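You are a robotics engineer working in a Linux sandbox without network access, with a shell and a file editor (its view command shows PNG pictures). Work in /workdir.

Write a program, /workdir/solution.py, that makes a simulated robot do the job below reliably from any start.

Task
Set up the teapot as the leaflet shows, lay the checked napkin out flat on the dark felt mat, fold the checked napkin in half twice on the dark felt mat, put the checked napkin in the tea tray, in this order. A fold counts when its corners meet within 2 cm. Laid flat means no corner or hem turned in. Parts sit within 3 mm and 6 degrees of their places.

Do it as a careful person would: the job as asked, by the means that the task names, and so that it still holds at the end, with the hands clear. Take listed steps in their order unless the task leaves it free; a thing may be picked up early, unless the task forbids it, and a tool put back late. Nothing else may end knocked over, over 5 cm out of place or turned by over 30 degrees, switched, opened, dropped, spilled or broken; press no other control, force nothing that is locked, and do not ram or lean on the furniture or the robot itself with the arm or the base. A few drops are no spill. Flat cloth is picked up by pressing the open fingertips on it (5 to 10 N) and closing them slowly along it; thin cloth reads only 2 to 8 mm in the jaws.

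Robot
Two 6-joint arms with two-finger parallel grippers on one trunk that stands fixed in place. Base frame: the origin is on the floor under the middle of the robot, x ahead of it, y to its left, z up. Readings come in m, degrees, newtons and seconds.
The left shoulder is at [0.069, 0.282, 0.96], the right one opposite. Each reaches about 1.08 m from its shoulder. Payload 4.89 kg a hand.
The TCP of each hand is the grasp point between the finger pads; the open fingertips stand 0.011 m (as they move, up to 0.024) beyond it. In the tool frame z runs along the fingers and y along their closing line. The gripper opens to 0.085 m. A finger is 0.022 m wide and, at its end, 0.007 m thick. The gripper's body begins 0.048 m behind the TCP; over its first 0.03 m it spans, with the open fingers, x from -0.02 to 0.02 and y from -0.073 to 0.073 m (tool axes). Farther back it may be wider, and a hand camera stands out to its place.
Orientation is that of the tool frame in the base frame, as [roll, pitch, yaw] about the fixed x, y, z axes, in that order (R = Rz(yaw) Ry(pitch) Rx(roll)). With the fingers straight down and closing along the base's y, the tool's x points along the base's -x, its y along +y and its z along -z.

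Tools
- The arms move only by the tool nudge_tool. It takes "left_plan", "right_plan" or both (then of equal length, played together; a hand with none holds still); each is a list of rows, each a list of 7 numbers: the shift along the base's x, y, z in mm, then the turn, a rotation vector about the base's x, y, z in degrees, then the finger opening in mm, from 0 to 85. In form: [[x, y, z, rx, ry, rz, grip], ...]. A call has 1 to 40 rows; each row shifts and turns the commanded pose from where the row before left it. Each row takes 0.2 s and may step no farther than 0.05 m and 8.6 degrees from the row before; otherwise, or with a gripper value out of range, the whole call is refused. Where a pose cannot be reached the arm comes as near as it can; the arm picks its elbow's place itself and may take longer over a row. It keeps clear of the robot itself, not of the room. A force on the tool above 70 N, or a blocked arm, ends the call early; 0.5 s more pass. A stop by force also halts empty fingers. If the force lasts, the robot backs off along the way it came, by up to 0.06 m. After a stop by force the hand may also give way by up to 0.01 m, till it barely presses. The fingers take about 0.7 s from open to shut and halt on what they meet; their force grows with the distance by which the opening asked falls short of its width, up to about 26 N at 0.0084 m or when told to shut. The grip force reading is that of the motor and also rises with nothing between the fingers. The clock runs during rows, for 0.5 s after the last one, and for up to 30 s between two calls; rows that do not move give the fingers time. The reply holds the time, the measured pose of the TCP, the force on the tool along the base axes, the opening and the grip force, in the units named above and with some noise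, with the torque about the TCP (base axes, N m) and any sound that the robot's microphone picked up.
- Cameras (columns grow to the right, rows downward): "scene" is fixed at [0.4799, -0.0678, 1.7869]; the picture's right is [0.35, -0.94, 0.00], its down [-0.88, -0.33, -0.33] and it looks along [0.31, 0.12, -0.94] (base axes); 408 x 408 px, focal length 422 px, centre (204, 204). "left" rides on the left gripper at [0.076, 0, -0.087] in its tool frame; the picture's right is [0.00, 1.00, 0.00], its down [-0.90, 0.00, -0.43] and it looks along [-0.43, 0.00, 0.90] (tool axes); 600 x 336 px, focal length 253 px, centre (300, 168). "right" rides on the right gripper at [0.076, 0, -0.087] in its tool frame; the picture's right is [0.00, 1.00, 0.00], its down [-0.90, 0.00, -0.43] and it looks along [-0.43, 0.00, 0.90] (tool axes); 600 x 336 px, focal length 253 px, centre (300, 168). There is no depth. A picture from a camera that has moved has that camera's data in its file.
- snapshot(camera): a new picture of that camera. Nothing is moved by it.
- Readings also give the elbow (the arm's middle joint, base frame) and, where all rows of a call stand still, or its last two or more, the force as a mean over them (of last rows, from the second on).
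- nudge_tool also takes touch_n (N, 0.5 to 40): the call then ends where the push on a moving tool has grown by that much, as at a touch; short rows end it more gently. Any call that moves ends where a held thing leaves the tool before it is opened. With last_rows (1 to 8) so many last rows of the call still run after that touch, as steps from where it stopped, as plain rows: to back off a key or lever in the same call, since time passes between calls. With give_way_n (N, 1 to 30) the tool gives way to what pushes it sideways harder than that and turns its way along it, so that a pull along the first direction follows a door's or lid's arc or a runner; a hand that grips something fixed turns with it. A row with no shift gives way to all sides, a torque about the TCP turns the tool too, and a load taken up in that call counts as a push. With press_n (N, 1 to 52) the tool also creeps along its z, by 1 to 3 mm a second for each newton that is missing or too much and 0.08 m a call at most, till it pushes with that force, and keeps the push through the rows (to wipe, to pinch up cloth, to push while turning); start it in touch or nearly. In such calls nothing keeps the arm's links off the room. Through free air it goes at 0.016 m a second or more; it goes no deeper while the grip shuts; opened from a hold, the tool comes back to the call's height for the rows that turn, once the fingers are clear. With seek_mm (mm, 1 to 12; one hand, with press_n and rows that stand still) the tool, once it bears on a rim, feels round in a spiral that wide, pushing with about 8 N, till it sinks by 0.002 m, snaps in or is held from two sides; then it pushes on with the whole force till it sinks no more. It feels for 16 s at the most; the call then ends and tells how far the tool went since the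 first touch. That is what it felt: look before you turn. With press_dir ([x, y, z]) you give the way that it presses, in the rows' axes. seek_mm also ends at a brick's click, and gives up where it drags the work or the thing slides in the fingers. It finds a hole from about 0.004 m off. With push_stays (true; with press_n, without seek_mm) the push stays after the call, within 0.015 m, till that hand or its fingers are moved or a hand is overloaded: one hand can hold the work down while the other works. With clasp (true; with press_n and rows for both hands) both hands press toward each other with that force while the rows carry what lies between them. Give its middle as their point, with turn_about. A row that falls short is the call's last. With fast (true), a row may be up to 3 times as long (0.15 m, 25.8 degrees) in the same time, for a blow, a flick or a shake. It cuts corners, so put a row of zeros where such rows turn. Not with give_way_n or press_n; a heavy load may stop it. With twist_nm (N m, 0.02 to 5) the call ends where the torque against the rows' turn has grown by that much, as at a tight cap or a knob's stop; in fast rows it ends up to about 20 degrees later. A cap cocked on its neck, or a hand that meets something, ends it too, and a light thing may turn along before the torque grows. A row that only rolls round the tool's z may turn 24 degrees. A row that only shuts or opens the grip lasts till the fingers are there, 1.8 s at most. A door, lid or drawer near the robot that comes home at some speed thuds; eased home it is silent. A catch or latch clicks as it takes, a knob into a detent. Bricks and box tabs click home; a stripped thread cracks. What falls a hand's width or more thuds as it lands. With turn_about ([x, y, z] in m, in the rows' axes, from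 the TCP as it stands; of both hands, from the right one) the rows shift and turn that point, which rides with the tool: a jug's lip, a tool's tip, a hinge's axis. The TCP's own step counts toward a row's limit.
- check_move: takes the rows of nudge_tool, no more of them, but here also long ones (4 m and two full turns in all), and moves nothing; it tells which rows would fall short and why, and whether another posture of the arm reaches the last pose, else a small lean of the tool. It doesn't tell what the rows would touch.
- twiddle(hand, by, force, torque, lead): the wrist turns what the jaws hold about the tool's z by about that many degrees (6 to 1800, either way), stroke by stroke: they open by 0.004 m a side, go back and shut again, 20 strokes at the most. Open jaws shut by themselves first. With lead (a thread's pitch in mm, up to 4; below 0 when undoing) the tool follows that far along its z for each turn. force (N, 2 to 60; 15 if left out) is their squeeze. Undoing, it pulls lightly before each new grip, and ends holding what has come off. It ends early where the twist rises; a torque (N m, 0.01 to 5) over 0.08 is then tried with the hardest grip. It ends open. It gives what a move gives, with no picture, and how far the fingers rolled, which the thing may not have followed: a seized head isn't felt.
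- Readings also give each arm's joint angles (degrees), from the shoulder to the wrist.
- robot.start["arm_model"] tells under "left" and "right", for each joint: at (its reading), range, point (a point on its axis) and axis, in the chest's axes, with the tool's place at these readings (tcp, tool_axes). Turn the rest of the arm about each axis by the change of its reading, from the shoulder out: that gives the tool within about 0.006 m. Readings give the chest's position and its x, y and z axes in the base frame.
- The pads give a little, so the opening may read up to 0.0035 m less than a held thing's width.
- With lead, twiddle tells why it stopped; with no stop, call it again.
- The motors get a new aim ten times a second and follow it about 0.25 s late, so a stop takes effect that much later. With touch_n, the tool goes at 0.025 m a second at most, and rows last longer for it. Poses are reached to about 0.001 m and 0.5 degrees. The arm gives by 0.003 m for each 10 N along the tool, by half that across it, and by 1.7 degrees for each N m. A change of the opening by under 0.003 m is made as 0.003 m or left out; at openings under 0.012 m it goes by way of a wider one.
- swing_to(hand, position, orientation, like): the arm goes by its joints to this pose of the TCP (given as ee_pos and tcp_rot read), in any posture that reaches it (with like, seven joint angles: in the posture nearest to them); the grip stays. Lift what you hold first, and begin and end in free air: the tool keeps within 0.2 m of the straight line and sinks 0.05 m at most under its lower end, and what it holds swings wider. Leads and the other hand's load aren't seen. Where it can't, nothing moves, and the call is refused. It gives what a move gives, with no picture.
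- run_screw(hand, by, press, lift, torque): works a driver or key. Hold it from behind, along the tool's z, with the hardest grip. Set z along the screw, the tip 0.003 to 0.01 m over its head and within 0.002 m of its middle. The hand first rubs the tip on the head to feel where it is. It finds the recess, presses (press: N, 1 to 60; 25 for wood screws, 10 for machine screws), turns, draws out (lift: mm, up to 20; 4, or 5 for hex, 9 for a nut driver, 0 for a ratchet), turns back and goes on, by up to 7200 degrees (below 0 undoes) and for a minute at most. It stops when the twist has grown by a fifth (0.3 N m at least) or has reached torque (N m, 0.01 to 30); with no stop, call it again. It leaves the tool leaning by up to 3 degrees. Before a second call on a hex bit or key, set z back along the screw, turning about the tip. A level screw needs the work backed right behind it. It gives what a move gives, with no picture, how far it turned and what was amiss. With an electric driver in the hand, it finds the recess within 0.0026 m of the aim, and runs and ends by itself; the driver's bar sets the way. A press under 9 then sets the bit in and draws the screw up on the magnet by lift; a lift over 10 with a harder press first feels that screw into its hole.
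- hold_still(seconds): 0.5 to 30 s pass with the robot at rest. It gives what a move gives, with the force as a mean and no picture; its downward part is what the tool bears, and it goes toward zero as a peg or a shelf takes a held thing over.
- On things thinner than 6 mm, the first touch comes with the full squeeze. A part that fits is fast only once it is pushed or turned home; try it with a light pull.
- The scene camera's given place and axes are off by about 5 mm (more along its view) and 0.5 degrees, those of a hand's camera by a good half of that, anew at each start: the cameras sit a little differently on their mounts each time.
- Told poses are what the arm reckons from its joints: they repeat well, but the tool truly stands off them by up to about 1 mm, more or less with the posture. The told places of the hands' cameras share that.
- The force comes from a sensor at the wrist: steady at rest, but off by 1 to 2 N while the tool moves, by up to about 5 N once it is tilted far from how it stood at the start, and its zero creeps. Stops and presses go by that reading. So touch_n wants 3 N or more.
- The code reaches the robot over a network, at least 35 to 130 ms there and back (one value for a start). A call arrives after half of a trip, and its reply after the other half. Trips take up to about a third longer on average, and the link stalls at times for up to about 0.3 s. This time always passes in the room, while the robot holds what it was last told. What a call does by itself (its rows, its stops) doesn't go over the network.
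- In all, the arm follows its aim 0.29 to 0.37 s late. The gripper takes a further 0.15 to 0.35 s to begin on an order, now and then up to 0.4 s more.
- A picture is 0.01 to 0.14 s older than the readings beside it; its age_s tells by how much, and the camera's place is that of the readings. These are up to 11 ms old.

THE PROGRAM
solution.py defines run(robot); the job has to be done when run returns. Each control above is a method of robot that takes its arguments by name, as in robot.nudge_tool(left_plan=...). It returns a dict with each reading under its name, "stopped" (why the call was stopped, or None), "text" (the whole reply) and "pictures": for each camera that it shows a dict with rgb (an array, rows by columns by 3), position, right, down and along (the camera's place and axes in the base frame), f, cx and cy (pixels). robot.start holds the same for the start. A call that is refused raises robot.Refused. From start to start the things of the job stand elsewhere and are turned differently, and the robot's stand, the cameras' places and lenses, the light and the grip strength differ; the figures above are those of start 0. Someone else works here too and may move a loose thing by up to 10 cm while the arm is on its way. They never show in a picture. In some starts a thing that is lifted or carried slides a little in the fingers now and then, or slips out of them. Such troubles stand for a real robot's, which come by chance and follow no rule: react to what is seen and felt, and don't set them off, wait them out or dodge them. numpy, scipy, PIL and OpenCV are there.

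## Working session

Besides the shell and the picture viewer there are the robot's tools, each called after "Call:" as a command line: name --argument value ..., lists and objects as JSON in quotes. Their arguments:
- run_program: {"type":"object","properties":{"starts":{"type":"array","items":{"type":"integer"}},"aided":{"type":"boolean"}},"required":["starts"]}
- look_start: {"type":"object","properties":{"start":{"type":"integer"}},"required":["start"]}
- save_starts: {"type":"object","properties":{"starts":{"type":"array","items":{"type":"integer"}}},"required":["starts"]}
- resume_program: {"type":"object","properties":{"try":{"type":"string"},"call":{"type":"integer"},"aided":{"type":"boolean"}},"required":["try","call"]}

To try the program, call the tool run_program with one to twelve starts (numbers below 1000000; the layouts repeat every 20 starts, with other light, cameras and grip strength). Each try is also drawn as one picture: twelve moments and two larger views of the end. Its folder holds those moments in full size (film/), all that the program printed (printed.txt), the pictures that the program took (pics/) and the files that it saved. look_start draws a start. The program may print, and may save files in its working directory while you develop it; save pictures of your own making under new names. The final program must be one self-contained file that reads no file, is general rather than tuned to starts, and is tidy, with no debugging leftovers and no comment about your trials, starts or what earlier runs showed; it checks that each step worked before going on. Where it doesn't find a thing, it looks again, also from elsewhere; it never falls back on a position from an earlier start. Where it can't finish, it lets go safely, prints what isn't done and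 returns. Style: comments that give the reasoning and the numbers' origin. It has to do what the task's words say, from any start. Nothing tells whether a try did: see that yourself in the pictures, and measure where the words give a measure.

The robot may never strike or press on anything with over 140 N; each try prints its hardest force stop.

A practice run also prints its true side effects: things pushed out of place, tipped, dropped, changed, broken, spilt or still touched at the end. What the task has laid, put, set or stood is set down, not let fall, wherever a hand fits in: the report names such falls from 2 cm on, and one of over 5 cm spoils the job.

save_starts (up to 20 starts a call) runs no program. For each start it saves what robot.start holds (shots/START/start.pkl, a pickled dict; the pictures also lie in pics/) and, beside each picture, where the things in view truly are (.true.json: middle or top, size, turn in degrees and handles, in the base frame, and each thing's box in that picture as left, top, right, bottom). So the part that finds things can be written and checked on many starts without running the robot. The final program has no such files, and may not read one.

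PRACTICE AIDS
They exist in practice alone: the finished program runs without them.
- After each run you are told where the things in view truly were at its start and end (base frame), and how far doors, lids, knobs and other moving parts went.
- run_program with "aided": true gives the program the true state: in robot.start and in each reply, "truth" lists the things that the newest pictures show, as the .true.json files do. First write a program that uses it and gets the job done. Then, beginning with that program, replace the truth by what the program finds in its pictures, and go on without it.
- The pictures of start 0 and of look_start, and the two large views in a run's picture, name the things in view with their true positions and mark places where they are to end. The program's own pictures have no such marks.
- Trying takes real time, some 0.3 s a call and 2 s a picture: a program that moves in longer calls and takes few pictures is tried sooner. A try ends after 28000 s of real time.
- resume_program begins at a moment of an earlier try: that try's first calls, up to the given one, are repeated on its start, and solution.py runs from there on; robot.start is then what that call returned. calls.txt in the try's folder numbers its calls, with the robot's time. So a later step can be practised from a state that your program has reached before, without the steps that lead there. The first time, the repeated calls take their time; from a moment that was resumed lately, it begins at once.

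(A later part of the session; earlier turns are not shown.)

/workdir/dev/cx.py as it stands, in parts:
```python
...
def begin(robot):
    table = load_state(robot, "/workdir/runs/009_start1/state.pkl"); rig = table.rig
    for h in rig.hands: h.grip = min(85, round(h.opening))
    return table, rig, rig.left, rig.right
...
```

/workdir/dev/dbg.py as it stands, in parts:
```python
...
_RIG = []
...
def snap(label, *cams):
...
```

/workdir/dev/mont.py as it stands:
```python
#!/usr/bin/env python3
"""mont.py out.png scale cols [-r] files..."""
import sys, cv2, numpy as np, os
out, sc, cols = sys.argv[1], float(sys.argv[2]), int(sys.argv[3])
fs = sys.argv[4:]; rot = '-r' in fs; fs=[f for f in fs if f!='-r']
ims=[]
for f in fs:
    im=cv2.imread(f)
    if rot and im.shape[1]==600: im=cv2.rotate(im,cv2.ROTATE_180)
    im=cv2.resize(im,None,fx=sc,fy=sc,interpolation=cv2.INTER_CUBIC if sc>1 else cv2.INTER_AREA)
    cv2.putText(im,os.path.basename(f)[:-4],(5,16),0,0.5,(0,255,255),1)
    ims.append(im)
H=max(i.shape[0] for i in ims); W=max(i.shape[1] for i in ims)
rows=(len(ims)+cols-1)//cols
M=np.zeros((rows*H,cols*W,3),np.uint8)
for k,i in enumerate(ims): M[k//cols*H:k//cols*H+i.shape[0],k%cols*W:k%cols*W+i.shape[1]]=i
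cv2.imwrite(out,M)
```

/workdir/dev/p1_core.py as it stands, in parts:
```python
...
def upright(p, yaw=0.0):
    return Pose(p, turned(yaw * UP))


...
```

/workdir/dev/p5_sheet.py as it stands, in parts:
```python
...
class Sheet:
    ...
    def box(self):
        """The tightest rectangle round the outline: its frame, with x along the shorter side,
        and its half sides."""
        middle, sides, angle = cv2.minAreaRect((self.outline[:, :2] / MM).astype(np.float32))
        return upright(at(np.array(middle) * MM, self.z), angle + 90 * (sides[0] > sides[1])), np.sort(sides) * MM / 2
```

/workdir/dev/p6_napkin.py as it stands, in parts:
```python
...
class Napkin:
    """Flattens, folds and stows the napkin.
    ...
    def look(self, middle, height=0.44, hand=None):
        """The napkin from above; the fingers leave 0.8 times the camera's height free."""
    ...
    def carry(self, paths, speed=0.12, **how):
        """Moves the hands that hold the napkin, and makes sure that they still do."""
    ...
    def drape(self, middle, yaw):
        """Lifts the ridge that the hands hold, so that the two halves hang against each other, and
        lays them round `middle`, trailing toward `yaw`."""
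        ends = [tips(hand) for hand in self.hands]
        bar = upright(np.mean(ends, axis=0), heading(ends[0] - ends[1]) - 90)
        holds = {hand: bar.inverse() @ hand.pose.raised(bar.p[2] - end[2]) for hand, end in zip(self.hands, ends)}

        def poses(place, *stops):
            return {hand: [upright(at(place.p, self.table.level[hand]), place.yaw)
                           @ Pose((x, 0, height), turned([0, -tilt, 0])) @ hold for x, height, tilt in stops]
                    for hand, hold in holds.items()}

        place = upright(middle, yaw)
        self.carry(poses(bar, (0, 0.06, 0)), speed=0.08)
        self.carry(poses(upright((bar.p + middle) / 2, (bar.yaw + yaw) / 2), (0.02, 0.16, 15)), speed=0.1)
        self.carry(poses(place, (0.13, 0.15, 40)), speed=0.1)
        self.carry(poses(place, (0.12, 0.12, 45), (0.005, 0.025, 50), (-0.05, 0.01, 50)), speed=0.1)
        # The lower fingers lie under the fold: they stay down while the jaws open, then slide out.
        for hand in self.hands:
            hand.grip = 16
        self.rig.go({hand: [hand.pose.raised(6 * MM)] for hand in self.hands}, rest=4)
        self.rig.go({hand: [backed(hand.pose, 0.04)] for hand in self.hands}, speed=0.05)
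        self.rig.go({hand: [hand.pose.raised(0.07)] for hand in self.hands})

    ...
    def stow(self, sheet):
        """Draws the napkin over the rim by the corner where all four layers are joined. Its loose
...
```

```bash
cd /workdir/dev; cat p4_tea.py; cat last.sh mk.sh; tail -5 ../runs/039_start1/calls.txt; cat ../runs/039_start1/printed.txt; cat off.py; cat t9.py
```

```text
# ---------------------------------------------------------------- setting up the teapot

class Step:
    """One panel of the leaflet. Lengths in mm.

    on, seat: what the part goes on and how far above that its foot ends; entry: how far above
    the seat it first meets an edge; width: what the jaws read on it; tips: how far above its
    foot the lowest corner of the fingertips goes; lean: the most that the tool may lean at the
    seat; turns: the turns against the warmer that are right, if it is not round.
    """

    def __init__(self, on, seat, entry, width, tips, lean, turns=None):
        self.on, self.seat, self.entry, self.width = on, seat * MM, entry * MM, width
        self.tips, self.lean, self.turns = tips * MM, lean, turns


STEPS = {GLASS: Step(WARMER, seat=6, entry=3, width=46.8, tips=4.5, lean=20),
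         TEALIGHT: Step(GLASS, seat=3, entry=10, width=38, tips=8, lean=20),
         CROSS: Step(WARMER, seat=35.5, entry=8.5, width=4, tips=3, lean=25, turns=(0, 90, 180, 270)),
         POT: Step(WARMER, seat=49.5, entry=0.5, width=6.5, tips=70.5, lean=15, turns=(-90,)),
         INFUSER: Step(POT, seat=25.5, entry=50.5, width=55, tips=49.5, lean=25),
         LID: Step(INFUSER, seat=53, entry=7, width=17, tips=16.5, lean=25)}
PLAY = 16.0        # the jaws open this much wider than the part, mm
LOOK = 55 * MM     # a picture from this far back shows the whole part clear of the fingers
CARRY = 10 * MM    # how high things are carried where the way is free


class Grasp:
    """A way to take a part: the tool's pose in the part's frame."""

    def __init__(self, thing, pose, yaw, lean, side=0):
        step = STEPS[thing]
        self.thing, self.yaw, self.lean, self.side = thing, yaw, lean, side
        point = (step.tips + 11 * MM * abs(np.sin(np.radians(lean))) * (thing is not POT)) * UP
        if thing is CROSS:  # by one arm, clear of the two that cross it
            point = point - 22 * MM * toward(yaw) * (-1 if lean < 0 else 1)
        if thing is POT:  # the belly is wider than the jaws, so by the rim, one finger inside
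            point = point + 26.3 * MM * side * toward(yaw + 90)
        level = upright(pose.p, pose.yaw)
        self.tool = level.inverse() @ tips_at(pose.p + point, step.width, yaw, lean)

    def at(self, pose):
        return upright(pose.p, pose.yaw) @ self.tool

    def again(self, pose, planned):
        """The same grasp on the part as it was measured from close by."""
        turn = wrap(pose.yaw - planned.yaw, 90) if self.thing is CROSS else 0
        return Grasp(self.thing, pose, self.yaw + turn, self.lean, self.side)


def backed(pose, distance=LOOK):
    return pose.moved(-distance * pose.R[:, 2])


def outline_points(thing):
    """Points round a thing's foot, for carrying it clear of others."""
    return np.concatenate([circle(r / MM, 0, 12 if r > 15 * MM else 4) + (x, y, 0) for x, y, r, _ in thing.posts])


class TeaSet:
    """Builds the set up in the leaflet's order. Only the right arm reaches the warmer."""

    def __init__(self, table):
        self.table, self.rig, self.place = table, table.rig, table.place
        self.seated = [WARMER]

    def set_up(self):
        self.measure_warmer()
        for thing in PARTS:
            for _ in range(10):  # a part takes one move, or up to three with relays; the rest are second tries
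                if self.move(*self.approach(thing)):
                    self.seated.append(thing)
                    break
            else:
                raise Stuck(f"the {thing.name} is not in its place")
        self.table.park()

    def measure_warmer(self):
        hand = self.rig.right
        if WARMER not in self.place:
            raise Stuck("the warmer is not to be seen")
        rough = self.place[WARMER]
        for aside in (0, 25, -25):
            yaw = heading(rough.p - hand.base) + aside
            self.table.travel(hand, backed(tips_at(rough.p + 0.05 * UP - 0.02 * toward(yaw), OPEN, yaw, 10), 0.04))
            view = hand.view()
            found = self.table.measure(WARMER, view, rough.p, 0.03)
            if found:
                # The notches, found by trying them all round, say how the cross and the spout lie.
                points, tangents = segments(WARMER.bars, 3)
                turns = [upright(found.p, yaw) for yaw in np.arange(-45, 45, 1.0)]
                scores = [view.edge_strength(*view.normals(turn.out(points)[None], tangents @ turn.R.T), 0.7).mean()
                          for turn in turns]
                self.place[WARMER] = WARMER.fit(view, turns[int(np.argmax(scores))], (2, 2, 2, 0, 0, 1), reaches=(2, 1.5, 1.5))[0]
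                note("warmer", self.place[WARMER].p, self.place[WARMER].yaw, np.sort(scores)[[-1, -8]])
                return
        raise Stuck("the warmer is not to be made out")

    def seat(self, thing, turn=0.0):
        step = STEPS[thing]
        return upright(self.place[step.on].p + step.seat * UP, self.place[WARMER].yaw + turn)

    def sits(self, thing, pose):
        """Within 2 mm and 4 degrees, which leaves 1 mm and 2 degrees for the error of measuring."""
        seat, turns = self.seat(thing), STEPS[thing].turns
        askew = min(abs(wrap(pose.yaw - seat.yaw - turn)) for turn in turns) if turns else 0
        note("sits", thing.name, (pose.p - seat.p) / MM, askew, pose.tilt)
        return apart(pose.p, seat.p) < 2 * MM and abs(pose.p[2] - seat.p[2]) < 2 * MM and max(askew, pose.tilt) < 4

    # -- planning

    def grasps(self, thing, hand, without=None):
        """The grasps that this hand reaches with room to spare, the best first."""
        pose = self.place[thing]
        step, azimuth = STEPS[thing], heading(pose.p - hand.base)
        yaws = wrap(pose.yaw + np.arange(0, 360, 90)) if thing is CROSS else wrap(azimuth + np.arange(-150, 151, 15))
        points = gripper_points(step.width + PLAY)
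        skip = [thing, without] + [other for other in self.seated if other is not WARMER or thing not in (GLASS, TEALIGHT)]
        posts, ground = self.table.posts(skip), self.table.ground(pose.p, hand)
        found = []
        for yaw, lean, side in itertools.product(yaws, range(0, 41, 5), (1, -1) if thing is POT else (0,)):
            # Leaning only serves the reach, so it is always away from the robot.
            lean *= 1 if abs(wrap(yaw - azimuth)) <= 90 else -1
            grasp = Grasp(thing, pose, yaw, lean, side)
            goal = grasp.at(pose)
            if hand.reaches(goal, goal.raised(0.02), backed(goal)) and abs(lean) <= (30 if thing is POT else 40):
                room = min(self.table.clearance(tool_pose.out(points), posts) for tool_pose in (goal, backed(goal, LOOK / 2)))
                if room > 3 * MM and goal.out(points[-27:])[:, 2].min() > ground + 10 * MM:
                    found.append((abs(lean) / 10 + abs(wrap(yaw - azimuth)) / 60 + 3 * ramp(room, 20 * MM, 0), grasp))
        return [grasp for _, grasp in sorted(found, key=lambda pair: pair[0])]

    def way_in(self, grasp):
        """The part's pose in its seat with which the right arm gets it there in this grasp, or None."""
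        hand, thing = self.rig.right, grasp.thing
        step = STEPS[thing]
        if abs(grasp.lean) > step.lean:
            return None
        turns = step.turns
        if turns is None:
            ahead = heading(self.seat(thing).p - hand.base) - yaw_and_swing(grasp.tool)[0] - self.place[WARMER].yaw
            turns = [ahead] if grasp.lean >= 0 else [ahead + 150, ahead - 150]
        for turn in turns:
            goal = grasp.at(self.seat(thing, turn))
            if hand.reaches(goal, goal.raised(step.entry + 0.01), goal.raised(0.035), spare=8 * MM):
                return self.seat(thing, turn)
        return None

    def relay(self, thing, wanted):
        """(hand, grasp, place): the shortest move of a part to a free place on the mat that `wanted` likes."""
        pose, posts, points = self.place[thing], self.table.posts([thing]), gripper_points(STEPS[thing].width + PLAY)
        options = [(hand, grasp) for hand in self.rig.hands for grasp in self.grasps(thing, hand)[:4]]
        steps = np.arange(-0.12, 0.121, 0.02)
        spots = [self.place[MAT].out((x, y, 0)) for x in steps for y in steps]
        for spot in sorted(spots, key=lambda spot: apart(spot, pose.p)) if options else ():
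            for turn in (0, 45, -45) if thing is POT else (0,):
                goal = upright(spot, pose.yaw + turn)
                if self.table.clearance(goal.out(outline_points(thing)), posts) < 20 * MM or not wanted(goal):
                    continue
                for hand, grasp in sorted(options, key=lambda option: abs(option[1].lean)):
                    goal = upright(at(spot, self.table.level[hand]), goal.yaw)
                    held = grasp.at(goal)
                    if hand.reaches(held, backed(held)) and self.table.clearance(held.out(points), posts) > 10 * MM:
                        return hand, grasp, goal
        return None

    def plan(self, thing):
        """The next move for this part: into its seat, else nearer, else a neighbour out of the way."""
        pose, right = self.place[thing], self.rig.right
        for grasp in self.grasps(thing, right):
            seat = self.way_in(grasp)
            if seat:
                return right, grasp, seat
        move = self.relay(thing, lambda goal: apart(goal.p, right.base) < 0.87 and apart(goal.p, pose.p) > 0.03)
        others = [other for other in PARTS if other is not thing and other in self.place and other not in self.seated]
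        for other in sorted(others, key=lambda other: apart(self.place[other].p, pose.p))[:2]:
            if move:
                break
            points = gripper_points(STEPS[thing].width + PLAY)
            needs = [grasp.at(pose).out(points) for hand in self.rig.hands for grasp in self.grasps(thing, hand, other)[:6]]
            move = self.relay(other, lambda goal: any(self.table.clearance(need, other.posts_at(goal)) > 15 * MM
                                                      for need in needs))
        if not move:
            raise Stuck(f"no hand gets at the {thing.name}")
        return move

    # -- doing

    def find_loose(self):
        """Finds the parts that are still to go in anew: someone may have moved them."""
        self.table.park()
        view = self.table.scene()
        for thing in PARTS:
            if thing not in self.seated and not self.on_warmer(thing) and not self.table.spot(thing, view):
                self.place.pop(thing, None)

    def on_warmer(self, thing):
        return thing in self.place and apart(self.place[thing].p, self.place[WARMER].p) < 0.04

    def approach(self, thing):
        """Plans the next move and brings the hand to where it sees the part lie as planned."""
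        for attempt in range(8):
            if not self.on_warmer(thing) and (attempt == 0 or thing not in self.place):
                self.find_loose()
            if thing not in self.place:
                self.table.search(thing)
            hand, grasp, goal = self.plan(thing)
            part, planned = grasp.thing, self.place[grasp.thing]
            self.table.park(*(other for other in self.rig.hands if other is not hand))
            hand.set_grip(STEPS[part].width + PLAY)
            self.table.travel(hand, backed(grasp.at(planned)))
            view = hand.view()
            if self.on_warmer(part):
                pose = self.table.refit(part, view, planned)
            else:
                pose = self.table.measure(part, view, planned.p, 0.025, self.table.ground(planned.p, hand))
            if pose is None:
                del self.place[part]
                self.place.pop(thing, None)
                continue
            self.place[part] = pose
            turn = wrap(pose.yaw - planned.yaw, 90 if part is CROSS else 360) * part.turns
            if apart(pose.p, planned.p) < 10 * MM and abs(turn) < 10:
                return hand, grasp.again(pose, planned), goal
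        raise Stuck(f"the {thing.name} is not to be found")

    def holds(self, hand, thing):
        """The pads give by up to 3.5 mm; empty jaws go on to 9 mm under the width, or shut."""
        width = STEPS[thing].width
        return max(width - 5, 1.5) < hand.opening < width + 4

    def let_go(self, hand, thing):
        hand.set_grip(STEPS[thing].width + 12)
        hand.go(backed(hand.pose, 0.02), speed=0.05)
        hand.go(backed(hand.pose, LOOK - 0.02), speed=0.1, rest=1)

    def in_hand(self, hand, thing, held):
        """The part's pose in the tool frame; it shifts as the jaws close and may slide later."""
        view = hand.view()
        pose = self.table.refit(thing, view, view.gripper @ held)
        return held if pose is None else view.gripper.inverse() @ pose

    def move(self, hand, grasp, goal):
        """Takes a part and puts it at `goal`. Tells whether it then sits in its seat."""
        thing, step = grasp.thing, STEPS[grasp.thing]
        into_seat = apart(goal.p, self.place[WARMER].p) < 0.02
        start = grasp.at(self.place[thing])
        hand.go(backed(start, 0.02), speed=0.1)
        hand.settle(backed(start, 0.02), within=0.5 * MM)
        if not hand.go(start, touch_n=5):
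            hand.set_grip(step.width - 9)  # 9 mm short gives the full squeeze
        note("take", thing.name, hand.name, grasp.yaw, grasp.lean, hand.opening, self.rig.reading["stopped"])
        if not self.holds(hand, thing):
            self.let_go(hand, thing)
            return False

        # A steep grip on the pot's rim does not last, so on the mat the pot only skims the felt.
        lift = 3 * MM if thing is POT and not into_seat else CARRY
        hand.go(start.raised(lift), speed=0.04, rest=1)
        held = self.in_hand(hand, thing, grasp.tool.inverse())
        over = grasp.at(goal).raised(lift)
        self.table.travel(hand, over, held.out(outline_points(thing)), skip=[thing], land=not into_seat)
        if self.holds(hand, thing):
            if into_seat:
                self.insert(hand, thing, held, goal)
            else:
                hand.go(over.raised(-lift - 3 * MM), speed=0.01, touch_n=4)
        arrived = self.holds(hand, thing)
        last = hand.pose @ held
        self.let_go(hand, thing)
        if arrived and not into_seat:
            self.place[thing] = upright(last.p, last.yaw)
            return False
        pose = self.table.refit(thing, hand.view(), goal) if apart(last.p, goal.p) < 0.03 else None
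        if pose is None:
            del self.place[thing]
            return False
        self.place[thing] = pose
        return into_seat and self.sits(thing, pose)

    def insert(self, hand, thing, held, seat):
        """Lowers the held part into its seat; where it meets an edge it tries a little to each side."""
        step = STEPS[thing]
        for aside in np.array([(0, 0), (0, 0), (1, 0), (-1, 0), (0, 1), (0, -1)]) * 1.3 * MM:
            held = self.in_hand(hand, thing, held)
            goal = seat.moved(at(aside, 0)) @ held.inverse()
            above = goal.raised(step.entry + 3 * MM)
            hand.go(above.raised(max(0, hand.pose.p[2] - above.p[2])), above, speed=0.06)
            hand.settle(above)
            hand.go(goal.raised(-2.5 * MM), speed=0.01, touch_n=4)
            gap = hand.pose.p[2] - goal.p[2]
            note("insert", thing.name, "gap", gap / MM, "tilt", (hand.pose @ held).tilt, "slack", hand.slack(above))
            # The fingers meet the glass's rim 2 mm before the tealight is down.
            if gap < (4.5 if thing is TEALIGHT else 2.0) * MM or not self.holds(hand, thing):
                return
            hand.go(above, speed=0.03, rest=1)
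        hand.go(goal, speed=0.01, touch_n=4)
#!/bin/bash
# last.sh scale cols : montage of the newest run
d=$(ls -d /workdir/runs/* | tail -1); cd $d; date; python /workdir/dev/mont.py /workdir/v/a.png ${1:-1} ${2:-5} $(ls [0-9][0-9]*.png | head -${3:-30})
#!/bin/bash
# mk.sh extra.py ... : solution.py = parts + extras
cd /workdir/dev
cat p[0-9]_*.py "$@" > ../solution.py
python -m py_compile ../solution.py && wc -l ../solution.py
348 610.5 s nudge_tool
349 610.5 s snapshot
350 613.2 s nudge_tool
351 619.0 s nudge_tool
352 619.0 s snapshot
01look t 578.2 open 0.52 top 0.762 K [[747, 129, 747], [754, 127, 744], [968, -47, 751], [964, -42, 748]] near 8.0 all 283.0
02close t 580.9 open 0.52 top 0.762 K [[747, 129, 747], [754, 127, 744], [968, -47, 751], [964, -42, 748]] near 8.0 all 283.0
edge [3.4003 4.0541 4.7408]
shut [('right', 2.0, 4.6)]
03pinched t 597.6 open 0.48 K [[742, 112, 750], [749, 118, 744], [959, -57, 751], [952, -53, 748]] tips [[419, 449, 985], [787, -50, 749]] w [16.0, 2.0]
04up t 599.4 open 0.45 K [[747, 102, 748], [751, 108, 744], [951, -60, 750], [943, -54, 747]] tips [[419, 449, 985], [787, -50, 789]] w [16.0, 2.0]
05down t 601.0 open 0.46 K [[747, 104, 749], [751, 108, 744], [951, -60, 750], [943, -54, 747]] tips [[419, 449, 985], [787, -50, 764]] w [16.0, 2.0]
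06b t 608.7 open 0.46 K [[747, 104, 749], [751, 108, 744], [951, -60, 750], [943, -54, 747]] tips [[855, 38, 812], [787, -51, 765]] w [55.2, 2.0]
07b t 610.5 open 0.46 K [[747, 104, 749], [751, 108, 744], [951, -60, 750], [943, -54, 747]] tips [[843, 22, 756], [787, -50, 764]] w [55.2, 2.0]
shut [('left', 2.8, 8.6)]
08b t 619.0 open 0.44 K [[760, 107, 746], [757, 109, 744], [948, -41, 750], [937, -26, 744]] tips [[842, 21, 752], [787, -50, 764]] w [2.8, 2.0]
from cv import *
exec(open('/workdir/dev/dbg.py').read())
def seen_view(path):
    d=pickle.load(open('/workdir/runs/'+path+'.pkl','rb'))
    v=View(dict(rgb=d['rgb'],f=d['f'],cx=d['c'][0]+.5,cy=d['c'][1]+.5),Pose(*d['cam']),None if d['grip'] is None else Pose(*d['grip']),d['opening'],d['cast'])
    return Sheet(v,d['low'],d['low']+np.array(d['shape'])*MM-1e-6,d['z']),d['t']
class Fake:
    """kinematic stand-in: records poses"""
    def __init__(s,start): s.start=start; s.r={k:v for k,v in start.items() if k!='pictures'}; s.r['stopped']=None; s.log=[]
    def hold_still(s,**k): return s.r
    def nudge_tool(s,**k):
        n=len(k.get('left_plan',k.get('right_plan')))
        for i in range(n):
            for h in ('left','right'):
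                if h+'_plan' in k:
                    row=k[h+'_plan'][i]
                    assert np.linalg.norm(row[:3])<=50.01 and np.linalg.norm(row[3:6])<=8.61,row
                    s.r[h+'_ee_pos']=np.array(s.r[h+'_ee_pos'])+np.array(row[:3])*MM
                    R=turned(row[3:6])@Rotation.from_euler('xyz',s.r[h+'_tcp_rot'],degrees=True).as_matrix()
                    s.r[h+'_tcp_rot']=Rotation.from_matrix(R).as_euler('xyz',degrees=True)
                    s.r[h+'_grip_width']=max(row[6],2)*MM
            s.log.append([h.pose for h in s.rig.hands]+[[h.opening for h in s.rig.hands]])
        return s.r
def fake(c=-0.03):
    st=S('009_start1'); f=Fake(st['start']); table=load_state(f,'/workdir/runs/009_start1/state.pkl'); f.rig=table.rig
    for t in table.place: table.place[t]=table.place[t].moved((0,c+0.03,0))
    return f,table
def put(f,hand,pose,grip=0):
    f.r[hand.name+'_ee_pos']=pose.p-hand.bias; f.r[hand.name+'_tcp_rot']=Rotation.from_matrix(pose.R).as_euler('xyz',degrees=True); f.r[hand.name+'_grip_width']=max(grip,2)*MM; hand.grip=grip
def report(f,table,label):
    L,R=table.rig.hands; posts=table.posts()
    sl=np.array([[L.slack(a),R.slack(b)] for a,b,_ in f.log])
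    cl=np.array([[table.clearance(p.out(gripper_points(o)),posts) for p,o in zip((a,b),w)] for a,b,w in f.log])
    hh=[np.linalg.norm(a.out(gripper_points(w[0]))[:,None]-b.out(gripper_points(w[1])),axis=2).min() for a,b,w in f.log]
    lo=np.array([[p.out(gripper_points(o)[-81:])[:,2].min()-0.743 for p,o in zip((a,b),w)] for a,b,w in f.log])
    print(label,'slack',sl.min(0),sl.argmin(0),'/',len(sl),'clear',cl.min(0),'hands',round(min(hh),3),'body z',lo.min(0)); f.log.clear()
def snap(*a): pass
def seen(*a): pass
from off import *
import lib; lib.snap=snap; lib.seen=seen; lib.note=note
class Sh:
    def __init__(s,p,yaw,half): s.f=upright(p,yaw); s.h=np.array(half); s.middle=s.f.p
    def box(s): return s.f,s.h
    def square(s): return [Corner(s.f.out((x*s.h[0],y*s.h[1],0)),None) for x in (-1,1) for y in (1,-1)]
for c in (0.07,-0.03,-0.13):
    f,table=fake(c); n=Napkin(table); L,R=n.hands
    n.folded=lambda *a: None; n.sheet=lambda *a: None; L.view=R.view=lambda: None
    table.park(); f.log.clear()
    n.fold_once(Sh((0.82,c,0.745),3,(0.139,0.139))); report(f,table,'f1 %.2f'%c)
    table.park(); f.log.clear()
    n.fold_twice(Sh(n.mat.p+(-0.015,0.02,0),52,(0.07,0.139))); report(f,table,'f2')
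    table.park(); f.log.clear()
    n.stow(Sh(n.mat.p+(0,-0.04,0),0,(0.07,0.07))); report(f,table,'stow')
```

```bash
cd /workdir/dev; cat > c27.py <<'EOF'
def run(robot):
    table, rig, L, R = begin(robot)
    n = Napkin(table); _RIG[:] = [None, rig]
    L.grip = R.grip = 0
    try:
        middle = n.mat.p + (0, -0.04, 0)
        n.drape(middle, 0)
        sheet = n.look(middle, 0.30)
        print(sheet.box()[1] * 2, sheet.share)
        n.stow(sheet)
    except (Stuck, Setback) as e:
        print("STUCK", e)
EOF
python - <<'EOF'
import re
s=open('/workdir/dev/p6_napkin.py').read()
s=s.replace("""        self.carry(poses(bar, (0, 0.06, 0)), speed=0.08)
        self.carry(poses(upright((bar.p + middle) / 2, (bar.yaw + yaw) / 2), (0.02, 0.16, 15)), speed=0.1)
        self.carry(poses(place, (0.13, 0.15, 40)), speed=0.1)
        self.carry(poses(place, (0.12, 0.12, 45), (0.005, 0.025, 50), (-0.05, 0.01, 50)), speed=0.1)
""","""        self.carry(poses(bar, (0, 0.06, 0)), speed=0.08)
        snap("drape", "scene")
        self.carry(poses(upright((bar.p + middle) / 2, (bar.yaw + yaw) / 2), (0.02, 0.16, 15)), speed=0.1)
        self.carry(poses(place, (0.13, 0.15, 40)), speed=0.1)
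        snap("drape", "scene")
        self.carry(poses(place, (0.12, 0.12, 45), (0.005, 0.025, 50), (-0.05, 0.01, 50)), speed=0.1)
        snap("drape", "scene")
""")
open('/workdir/dev/p6_napkin.py','w').write(s)
EOF
./mk.sh dbg.py cx.py c27.py
```

```text
1978 ../solution.py
```

Call:
resume_program --try "039_start1" --call 352 --aided true

```text
start 1: the program ran to its end; ended at 678 s after 30 calls; force stops 0; side effects: none; picture: runs/040_start1/film.png
truly, at the start (base frame, m): tealight glass middle [0.716, -0.19, 0.749], turned 104.0 degrees; tealight middle [0.701, -0.1, 0.751], turned 128.0 degrees; warmer cross middle [0.724, 0.044, 0.75], turned -48.0 degrees; teapot middle [0.907, 0.044, 0.781], turned 112.0 degrees; tea infuser middle [0.791, -0.19, 0.773], turned -86.0 degrees; teapot lid middle [0.853, -0.113, 0.759], turned 176.0 degrees; checked napkin middle [0.797, 0.299, 0.758], its own corners [[0.742, 0.395, 0.757], [0.775, 0.283, 0.741], [0.828, 0.185, 0.741], [0.843, 0.395, 0.741]], 33% lying open; dark felt mat top [0.828, -0.03, 0.743], turned 180.0 degrees; tea tray top [0.843, -0.36, 0.746], turned 180.0 degrees; tea tray middle [0.843, -0.36, 0.752], turned -90.0 degrees
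truly, at the end (base frame, m): tealight glass middle [0.97, -0.36, 0.758], turned 74.0 degrees; tealight middle [0.97, -0.36, 0.764], turned 105.0 degrees; warmer cross middle [0.97, -0.361, 0.789], turned -90.0 degrees; teapot middle [0.97, -0.358, 0.834], turned -90.0 degrees; tea infuser middle [0.971, -0.359, 0.852], turned -100.0 degrees; teapot lid middle [0.972, -0.359, 0.891], turned 159.0 degrees; checked napkin middle [0.757, -0.371, 0.752], its own corners [[0.821, -0.302, 0.749], [0.823, -0.306, 0.75], [0.825, -0.312, 0.756], [0.807, -0.303, 0.748]], 25% lying open; dark felt mat top [0.828, -0.03, 0.743], turned 180.0 degrees; tea tray top [0.843, -0.36, 0.746], turned 180.0 degrees; tea tray middle [0.843, -0.36, 0.752], turned -90.0 degrees; tea warmer middle [0.971, -0.36, 0.768], turned -90.0 degrees
01drape t 621.8 open 0.38 K [[781, 98, 746], [777, 100, 744], [935, -23, 751], [923, -9, 744]] tips [[843, 21, 801], [787, -50, 801]] w [2.8, 2.0]
02drape t 626.3 open 0.11 K [[951, -7, 773], [976, -11, 765], [992, -14, 769], [981, -4, 791]] tips [[958, -26, 892], [958, -116, 891]] w [2.8, 2.0]
03drape t 630.6 open 0.25 K [[897, -5, 745], [909, -9, 747], [909, -14, 752], [889, -6, 745]] tips [[778, -27, 753], [778, -115, 752]] w [3.1, 2.0]
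04look t 644.6 open 0.26 top 0.768 K [[897, -5, 745], [909, -9, 747], [909, -14, 752], [890, -6, 745]] near 7.0 all 22.0
[0.1421 0.1526] 0.25352992907959643
shut [('right', 1.7, 20.8)]
05stow t 666.0 open 0.21 top 0.826 K [[802, -260, 748], [806, -262, 750], [810, -266, 755], [790, -267, 748]] near 14.0 all 21.0
06look t 677.7 open 0.25 top 0.779 K [[821, -302, 749], [823, -306, 750], [825, -312, 756], [807, -303, 748]] near 14.0 all 22.0
folded? [0.1432 0.1455] 0.239 94.348 [ 0.7596 -0.3752  0.7465]
```

```bash
/workdir/dev/last.sh 1 4
```

```text
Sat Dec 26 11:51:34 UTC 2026
```

View /workdir/v/a.png

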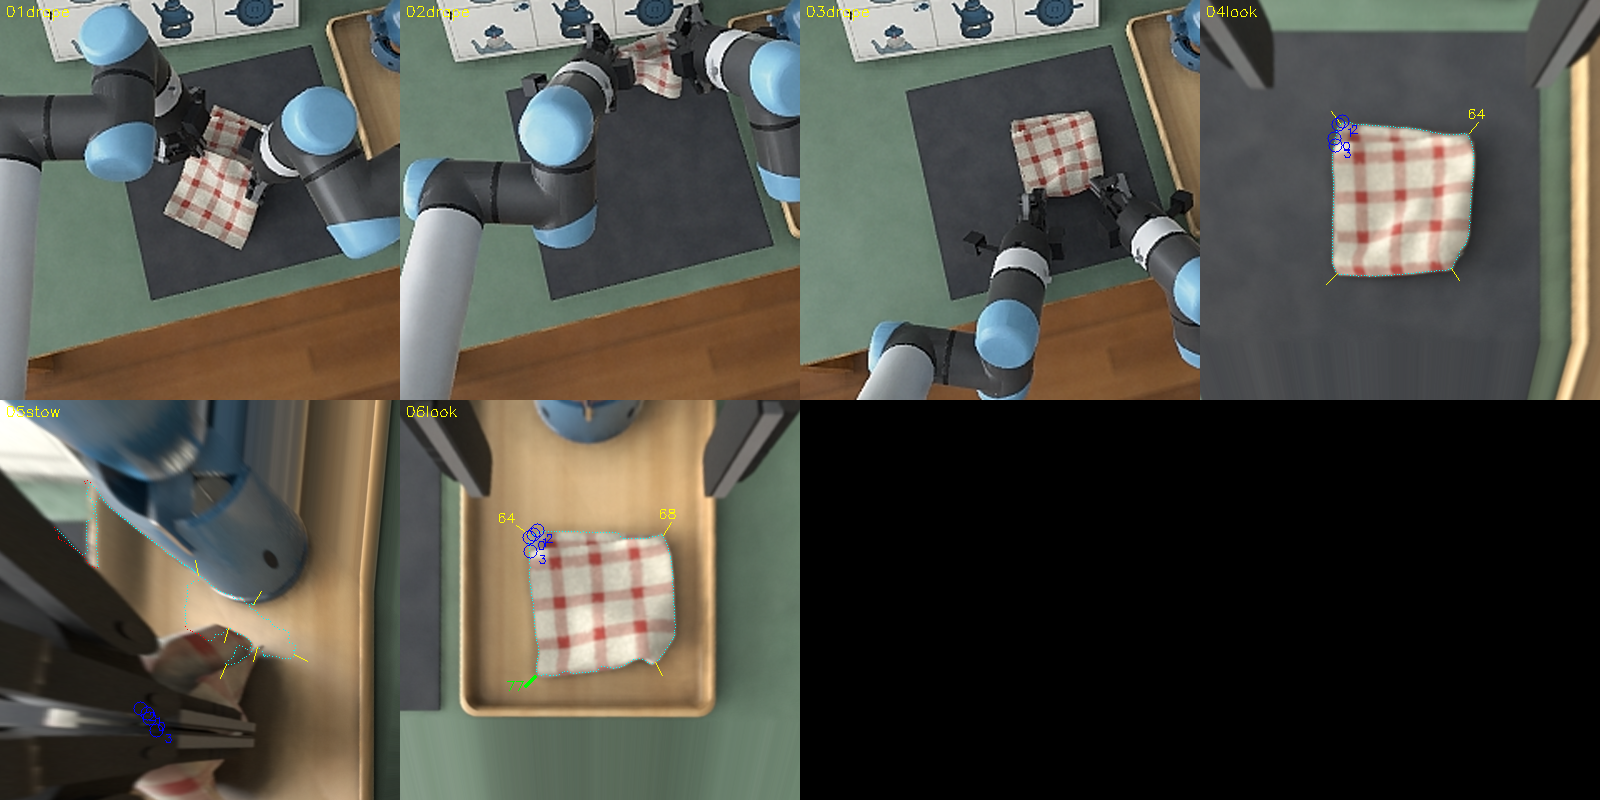

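```bash
cd /workdir/dev; for f in c13 c14 c15 c16 c17 c18 c19; do echo "== $f"; cat $f.py; done | cut -c1-220 | head -190; ls ../runs
```

```text
== c13
def run(robot):
    table, rig, L, R = begin(robot)
    t = nap(rig, "t0")
    K = np.array(t["own_corners"])
    m = K.mean(0) - (0.068, 0, 0)
    pinch(table, {R: (m, 0, 0, O)}, name="p")
    R.go(R.pose.raised(0.05), speed=0.08, rest=1); st(rig, "up"); nap(rig, "h0", "right")
    R.go(R.pose.raised(0.11), speed=0.08, rest=1); st(rig, "up"); nap(rig, "h1", "right")
    L.go(tool((0.72, 0.25, 0.9), -70, 60), rest=1); shot(rig, "left", "l1"); table.park(L)
    mat = upright(table.place[MAT].p, 0)
    pair(table, mat, (0.13, 0.15, 0, 45), speed=0.1, rest=1, hands=[R])
    pair(table, mat, (0.1, 0.12, 0, 45), (-0.02, 0.025, 0, 50), (-0.08, 0.008, 0, 50), speed=0.1, rest=1, hands=[R]); st(rig, "down"); nap(rig, "h2", "right")
    slip_out(table, (R,))
    table.park(R)
    top_view(table, L, (0.8, -0.03), "t1", 0.14)
    table.park(L); nap(rig, "s2")
== c14
def run(robot):
    table, rig, L, R = begin(robot)
    t = nap(rig, "t0")
    K = np.array(t["own_corners"])
    m = K.mean(0)
    L.go(tool((0.62, 0.2, 0.86), -50, 60), rest=1)
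    pinch(table, {R: (m - (0.131, 0, 0), 0, 0, O)}, span=60, name="p"); nap(rig, "l0", "left")
    low = R.pose
    R.go(low.raised(0.04), speed=0.08, rest=1); st(rig, "up"); nap(rig, "h0", "right"); shot(rig, "left", "l1")
    R.go(low, speed=0.08)
    R.set_grip(30); R.go(low.raised(0.06)); nap(rig, "h1", "right"); shot(rig, "left", "l2")
    pinch(table, {R: (m - (0.065, 0, 0), 0, 0, O)}, span=40, name="q")
    R.go(R.pose.raised(0.16), speed=0.08, rest=1); st(rig, "up"); nap(rig, "h2", "right"); shot(rig, "left", "l3")
    table.park(L)
    mat = upright(table.place[MAT].p, 0)
    pair(table, mat, (0.13, 0.15, 0, 45), speed=0.1, rest=1, hands=[R])
    pair(table, mat, (0.1, 0.12, 0, 45), (-0.02, 0.025, 0, 50), (-0.08, 0.008, 0, 50), speed=0.1, rest=1, hands=[R]); st(rig, "down")
    slip_out(table, (R,))
    top_view(table, R, (0.78, -0.03), "t1", 0.14)
== c15
def run(robot):
    table, rig, L, R = begin(robot)
    t = nap(rig, "t0")
    K = np.array(t["own_corners"])
    Y = np.array([0, 1.0, 0])
    a = (K[0] + K[1]) / 2 - (0.068, 0, 0); b = (K[2] + K[3]) / 2 - (0.068, 0, 0)
    pinch(table, {L: (a - 0.024 * Y + 0.0205 * Y, 0, 0, -Y), R: (b + 0.036 * Y - 0.0205 * Y, 0, 0, Y)}, span=41, name="p", end=13)
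    low = {h: h.pose for h in (L, R)}
    rig.go({h: [low[h].raised(0.04).moved(-h.side * 0.015 * Y)] for h in (L, R)}, speed=0.08, rest=1); st(rig, "up"); nap(rig, "h0", "right"); shot(rig, "left", "h1")
    L.go(low[L].raised(0.002), speed=0.05); L.set_grip(30); L.go(low[L].raised(0.05), rest=1); shot(rig, "left", "l1")
    L.set_grip(85); L.go(tool((0.6, 0.25, 0.9), -50, 60), rest=1)
    p = low[R]
    R.go(p.moved((0, 0.05, 0.08)), p.moved((0, 0.11, 0.11)), speed=0.08, rest=1); shot(rig, "left", "l2"); st(rig, "top")
    R.go(p.moved((0, 0.18, 0.08)), p.moved((0, 0.225, 0.03)), speed=0.08, rest=1); shot(rig, "left", "l3")
    R.go(p.moved((0, 0.235, 0.006)), speed=0.05, rest=1); nap(rig, "h2", "right"); st(rig, "down")
    R.set_grip(30); shot(rig, "right", "h3")
    R.go(p.moved((0, 0.235, 0.06)))
    table.park(L)
    top_view(table, R, (0.78, 0.03), "t1", 0.14)
== c16
def clamp(table, hand, p, yaw, span, z, name=None):
    hand.set_grip(span)
    g = tips_at(at(p, table.ground(p, hand) + z), 10, yaw)
    hand.go(g.raised(0.05)); hand.go(g, speed=0.08, rest=1)
    if name: shot(table.rig, hand.name, name + "a")
    table.rig.nudge({hand: [[0] * 6 + [w] for w in np.arange(span, 12, -6)] + [[0] * 7]}); hand.grip = 0
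    if name: shot(table.rig, hand.name, name + "b")
    st(table.rig, "clamped")
def run(robot):
    table, rig, L, R = begin(robot)
    t = nap(rig, "t0")
    K = np.array(t["own_corners"])
    m = K.mean(0)
    pinch(table, {R: (m - (0.131, 0, 0), 0, 0, O)}, span=65)
    low = R.pose
    R.go(low.raised(0.05), speed=0.08, rest=1); st(rig, "up")
    R.go(low.raised(0.005), speed=0.08)
    R.set_grip(30); R.go(low.raised(0.06)); nap(rig, "h1", "right")
    clamp(table, R, m - (0.075, 0, 0), 0, 48, 0.004, "q")
    R.go(R.pose.raised(0.16), speed=0.08, rest=1); st(rig, "up"); nap(rig, "h2", "right")
    mat = upright(table.place[MAT].p, 0)
    pair(table, mat, (0.11, 0.15, 0, 45), speed=0.1, rest=1, hands=[R])
    pair(table, mat, (0.1, 0.12, 0, 45), (-0.02, 0.025, 0, 50), (-0.08, 0.008, 0, 50), speed=0.1, rest=1, hands=[R]); st(rig, "down")
    slip_out(table, (R,))
    t = top_view(table, R, (0.78, -0.03), "t1", 0.14)
    c = np.array(t["centre"])
    pinch(table, {R: (c + (-0.068 + 0.016, 0, 0), 90, 0, np.array([1.0, 0, 0]))}, span=56, name="p")
    R.go(R.pose.raised(0.17), speed=0.08, rest=1); st(rig, "up"); nap(rig, "h3", "right")
    tray = upright(at(table.place[TRAY].p, 0), 0)
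    pair(table, tray, (0.03, 0.17, 0, 40), speed=0.1, rest=1, hands=[R])
    pair(table, tray, (0.03, 0.12, 0, 40), (-0.065, 0.035, 0, 40), (-0.1, 0.013, 0, 40), speed=0.1, rest=1, hands=[R]); st(rig, "down")
    slip_out(table, (R,))
    R.go(R.pose.raised(0.06))
    t = top_view(table, R, (0.77, -0.36), "t2", 0.17)
== c17
def run(robot):
    table, rig, L, R = begin(robot)
    t = nap(rig, "t0")
    K = np.array(t["own_corners"])
    a, b = (K[0] + K[1]) / 2, (K[2] + K[3]) / 2
    way = unit(at(a - b, 0))
    pinch(table, {L: (a - 0.016 * way, heading(-way), 0, O), R: (b + 0.02 * way, heading(way), 0, O)})
    bar = Bar(table, (L, R), heading(way) - 90); bar.level()
    bar.go(bar.frame, (0, 0.16, 0), speed=0.1); st(rig, "up")
    place = upright(table.place[MAT].p - (0.01, 0, 0), -52)
    bar.go(place, (0.11, 0.15, 40), speed=0.1, rest=1); shot(rig, "scene", "s1")
    bar.go(place, (0.1, 0.12, 45), (-0.02, 0.025, 50), (-0.075, 0.008, 50), speed=0.1, rest=1); st(rig, "down"); shot(rig, "scene", "s2")
    slip_out(table, (L, R))
    table.park(R)
    top_view(table, L, (0.8, -0.03), "t1", 0.2)
    table.park(L); nap(rig, "s3")
== c18
def run(robot):
    table, rig, L, R = begin(robot)
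    t = nap(rig, "t0")
    K = np.array(t["own_corners"])
    m = K.mean(0)
    u = unit(np.cross(at(K[0] - K[3], 0), UP)); print(heading(u))
    pinch(table, {L: (m - 0.137 * u, heading(u), 0, O)}, span=52, name="p", press=5)
    low = L.pose
    L.go(low.raised(0.04), speed=0.08, rest=1); st(rig, "up")
    L.go(low.raised(0.015), speed=0.08, rest=1); nap(rig, "l1", "left")
    R.go(R.pose.raised(0.02), tips_at(at(m, 0.86) + 0.03 * u, 10, heading(-u), 20))
    clamp(table, R, m - 0.035 * u, heading(-u), 20, 55, 0.01, "q")
    bar = Bar(table, (L, R), heading(u) + 90); bar.level(); print("apart", apart(tips(L), tips(R)))
    bar.go(bar.frame, (0, 0.16, 0), speed=0.1); st(rig, "up"); nap(rig, "h2", "right"); shot(rig, "scene", "s0")
    place = upright(table.place[MAT].p - (0.05, 0, 0), 0)
    bar.go(place, (0.11, 0.15, 40), speed=0.1, rest=1); shot(rig, "scene", "s1")
    bar.go(place, (0.1, 0.12, 45), (-0.02, 0.025, 50), (-0.075, 0.012, 50), speed=0.1, rest=1); st(rig, "down"); shot(rig, "scene", "s2")
    slip_out(table, (L, R))
    table.park(L)
    t = top_view(table, R, (0.76, -0.03), "t1", 0.14); print("spread", spread(t))
== c19
def run(robot):
    table, rig, L, R = begin(robot)
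    t = nap(rig, "t0")
    K = np.array(t["own_corners"])
    print("front", table.front)
    R.set_grip(70)
    g = tips_at((0.855, -0.048, table.level[R]), 70, 0, 0)
    R.go(g.raised(0.04), g.raised(0.002), speed=0.1, rest=1)
    rig.nudge({R: [[0] * 6 + [70]] * 4 + [[-5, 0, 0, 0, 0, 0, 70]] * 14}, press_n=2, press_dir=[0, 0, -1]); nap(rig, "p1", "right")
    rig.nudge({R: [[-5, 0, 0, 0, 0, 0, 70]] * 13}, press_n=2, press_dir=[0, 0, -1]); nap(rig, "p2", "right"); print(tips(R))
    R.go(R.pose.moved((0.01, 0, 0.002)), R.pose.moved((0.01, 0, 0.08)))
    t = top_view(table, R, (0.64, -0.05), "t1", 0.14); print("spread", spread(t))
    R.set_grip(60)
    def grip(x, z, tilt): 
        Rm = turned([0, -tilt, 0]) @ tool((0, 0, 0), 90).R
        return Pose(np.array((x, -0.048, z)) - tip_reach(0) * Rm[:, 2], Rm)
    g = grip(0.6, 0.743, 65); print(R.slack(g))
    R.go(backed(g, 0.08).raised(0.05), backed(g, 0.05), rest=1); shot(rig, "right", "g0")
    R.go(g, touch_n=5); print(rig.reading["stopped"], (R.pose.p - g.p) / MM); shot(rig, "right", "g1")
    rig.nudge({R: [[0] * 6 + [w] for w in np.arange(54, 12, -6)] + [[0] * 7]}); R.grip = 0; st(rig, "shut"); nap(rig, "g2", "right")
    R.go(grip(0.63, 0.8, 55), grip(0.69, 0.89, 40), speed=0.08, rest=1); nap(rig, "h1", "right"); st(rig, "up")
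    tray = upright(at(table.place[TRAY].p, 0), 0)
    pair(table, tray, (0.03, 0.15, 0, 40), speed=0.1, rest=1, hands=[R])
    pair(table, tray, (0.03, 0.12, 0, 40), (-0.055, 0.035, 0, 45), (-0.09, 0.014, 0, 45), speed=0.1, rest=1, hands=[R]); st(rig, "down"); nap(rig, "h2", "right")
    slip_out(table, (R,))
    R.go(R.pose.raised(0.06))
    t = top_view(table, R, (0.77, -0.36), "t2", 0.17); print("spread", spread(t))
002_start1
003_start0
004_start0
005_start12
006_start32
007_start0
008_start0
009_start1
009_start12
009_start6
009_start9
010_start1
011_start1
012_start1
013_start1
014_start1
015_start1
016_start1
017_start1
018_start1
019_start1
020_start1
021_start1
022_start1
023_start1
024_start1
025_start1
026_start1
027_start1
028_start1
029_start1
030_start1
031_start1
032_start1
033_start1
034_start1
035_start1
036_start1
037_start1
038_start1
039_start1
040_start1
```

```bash
cd /workdir/runs; for r in 023 024 025 026 028 029; do echo "== $r"; grep -E "^(t0|t1|t2|spread|pinched|clamped|apart)" ${r}_start1/printed.txt | cut -c1-330; done
```

```text
== 023
t0 {'centre': [0.809, -0.034, 0.744], 'top_z': 0.757, 'own_corners': [[0.871, 0.106, 0.744], [0.87, 0.101, 0.745], [0.867, -0.171, 0.757], [0.87, -0.172, 0.744]], 'lies_open': 0.51}
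pinched w 85.1 2.0 gf 0.1 20.8 None t 543.3
t1 {'centre': [0.822, -0.044, 0.758], 'top_z': 0.793, 'own_corners': [[0.833, 0.003, 0.744], [0.874, 0.015, 0.748], [0.866, 0.028, 0.753], [0.814, -0.083, 0.744]], 'lies_open': 0.26}
== 024
t0 {'centre': [0.809, -0.034, 0.744], 'top_z': 0.757, 'own_corners': [[0.871, 0.106, 0.744], [0.87, 0.101, 0.745], [0.867, -0.171, 0.757], [0.87, -0.172, 0.744]], 'lies_open': 0.51}
pinched w 85.1 3.1 gf 0.0 3.9 None t 551.6
pinched w 85.1 2.8 gf 0.1 3.3 None t 573.4
t1 {'centre': [0.8, -0.028, 0.752], 'top_z': 0.771, 'own_corners': [[0.875, 0.025, 0.744], [0.849, 0.02, 0.744], [0.858, 0.036, 0.759], [0.875, 0.033, 0.744]], 'lies_open': 0.26}
== 025
t0 {'centre': [0.809, -0.034, 0.744], 'top_z': 0.757, 'own_corners': [[0.871, 0.106, 0.744], [0.87, 0.101, 0.745], [0.867, -0.171, 0.757], [0.87, -0.172, 0.744]], 'lies_open': 0.51}
pinched w 1.7 2.0 gf 20.6 20.5 None t 544.1
t1 {'centre': [0.806, 0.035, 0.751], 'top_z': 0.779, 'own_corners': [[0.871, 0.106, 0.744], [0.873, 0.1, 0.745], [0.861, 0.135, 0.744], [0.759, -0.061, 0.757]], 'lies_open': 0.3}
== 026
t0 {'centre': [0.809, -0.034, 0.744], 'top_z': 0.757, 'own_corners': [[0.871, 0.106, 0.744], [0.87, 0.101, 0.745], [0.867, -0.171, 0.757], [0.87, -0.172, 0.744]], 'lies_open': 0.51}
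pinched w 85.1 2.8 gf 0.1 3.5 None t 549.5
clamped w 85.1 3.1 gf 0.0 8.3 None t 568.2
t1 {'centre': [0.791, -0.036, 0.749], 'top_z': 0.779, 'own_corners': [[0.85, 0.004, 0.744], [0.849, -0.009, 0.744], [0.868, 0.033, 0.756], [0.876, 0.022, 0.744]], 'lies_open': 0.3}
pinched w 85.1 2.8 gf 0.0 20.6 None t 605.4
t2 {'centre': [0.783, -0.358, 0.754], 'top_z': 0.776, 'own_corners': [[0.846, -0.302, 0.747], [0.825, -0.304, 0.747], [0.837, -0.278, 0.757], [0.865, -0.308, 0.749]], 'lies_open': 0.28}
== 028
t0 {'centre': [0.806, -0.02, 0.744], 'top_z': 0.758, 'own_corners': [[0.955, 0.016, 0.744], [0.95, 0.015, 0.745], [0.733, -0.15, 0.758], [0.735, -0.153, 0.744]], 'lies_open': 0.52}
pinched w 1.7 16.0 gf 20.7 0.1 None t 550.7
clamped w 1.7 2.0 gf 20.8 21.3 None t 564.5
apart 0.10097637916057482
t1 {'centre': [0.777, -0.009, 0.756], 'top_z': 0.79, 'own_corners': [[0.842, 0.034, 0.744], [0.826, -0.096, 0.746], [0.829, -0.091, 0.744], [0.812, 0.011, 0.749]], 'lies_open': 0.33}
spread 0.13099618315050252
== 029
t0 {'centre': [0.806, -0.02, 0.744], 'top_z': 0.758, 'own_corners': [[0.955, 0.016, 0.744], [0.95, 0.015, 0.745], [0.733, -0.15, 0.758], [0.735, -0.153, 0.744]], 'lies_open': 0.52}
pinched w 2.0 16.0 gf 20.5 0.0 None t 554.8
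clamped w 2.0 3.6 gf 20.8 3.7 None t 589.3
apart 0.10252083597224647
t1 {'centre': [0.761, -0.053, 0.746], 'top_z': 0.758, 'own_corners': [[0.831, -0.116, 0.745], [0.824, -0.113, 0.746], [0.821, -0.117, 0.744], [0.829, -0.116, 0.744]], 'lies_open': 0.28}
spread 0.010099504938362086
```

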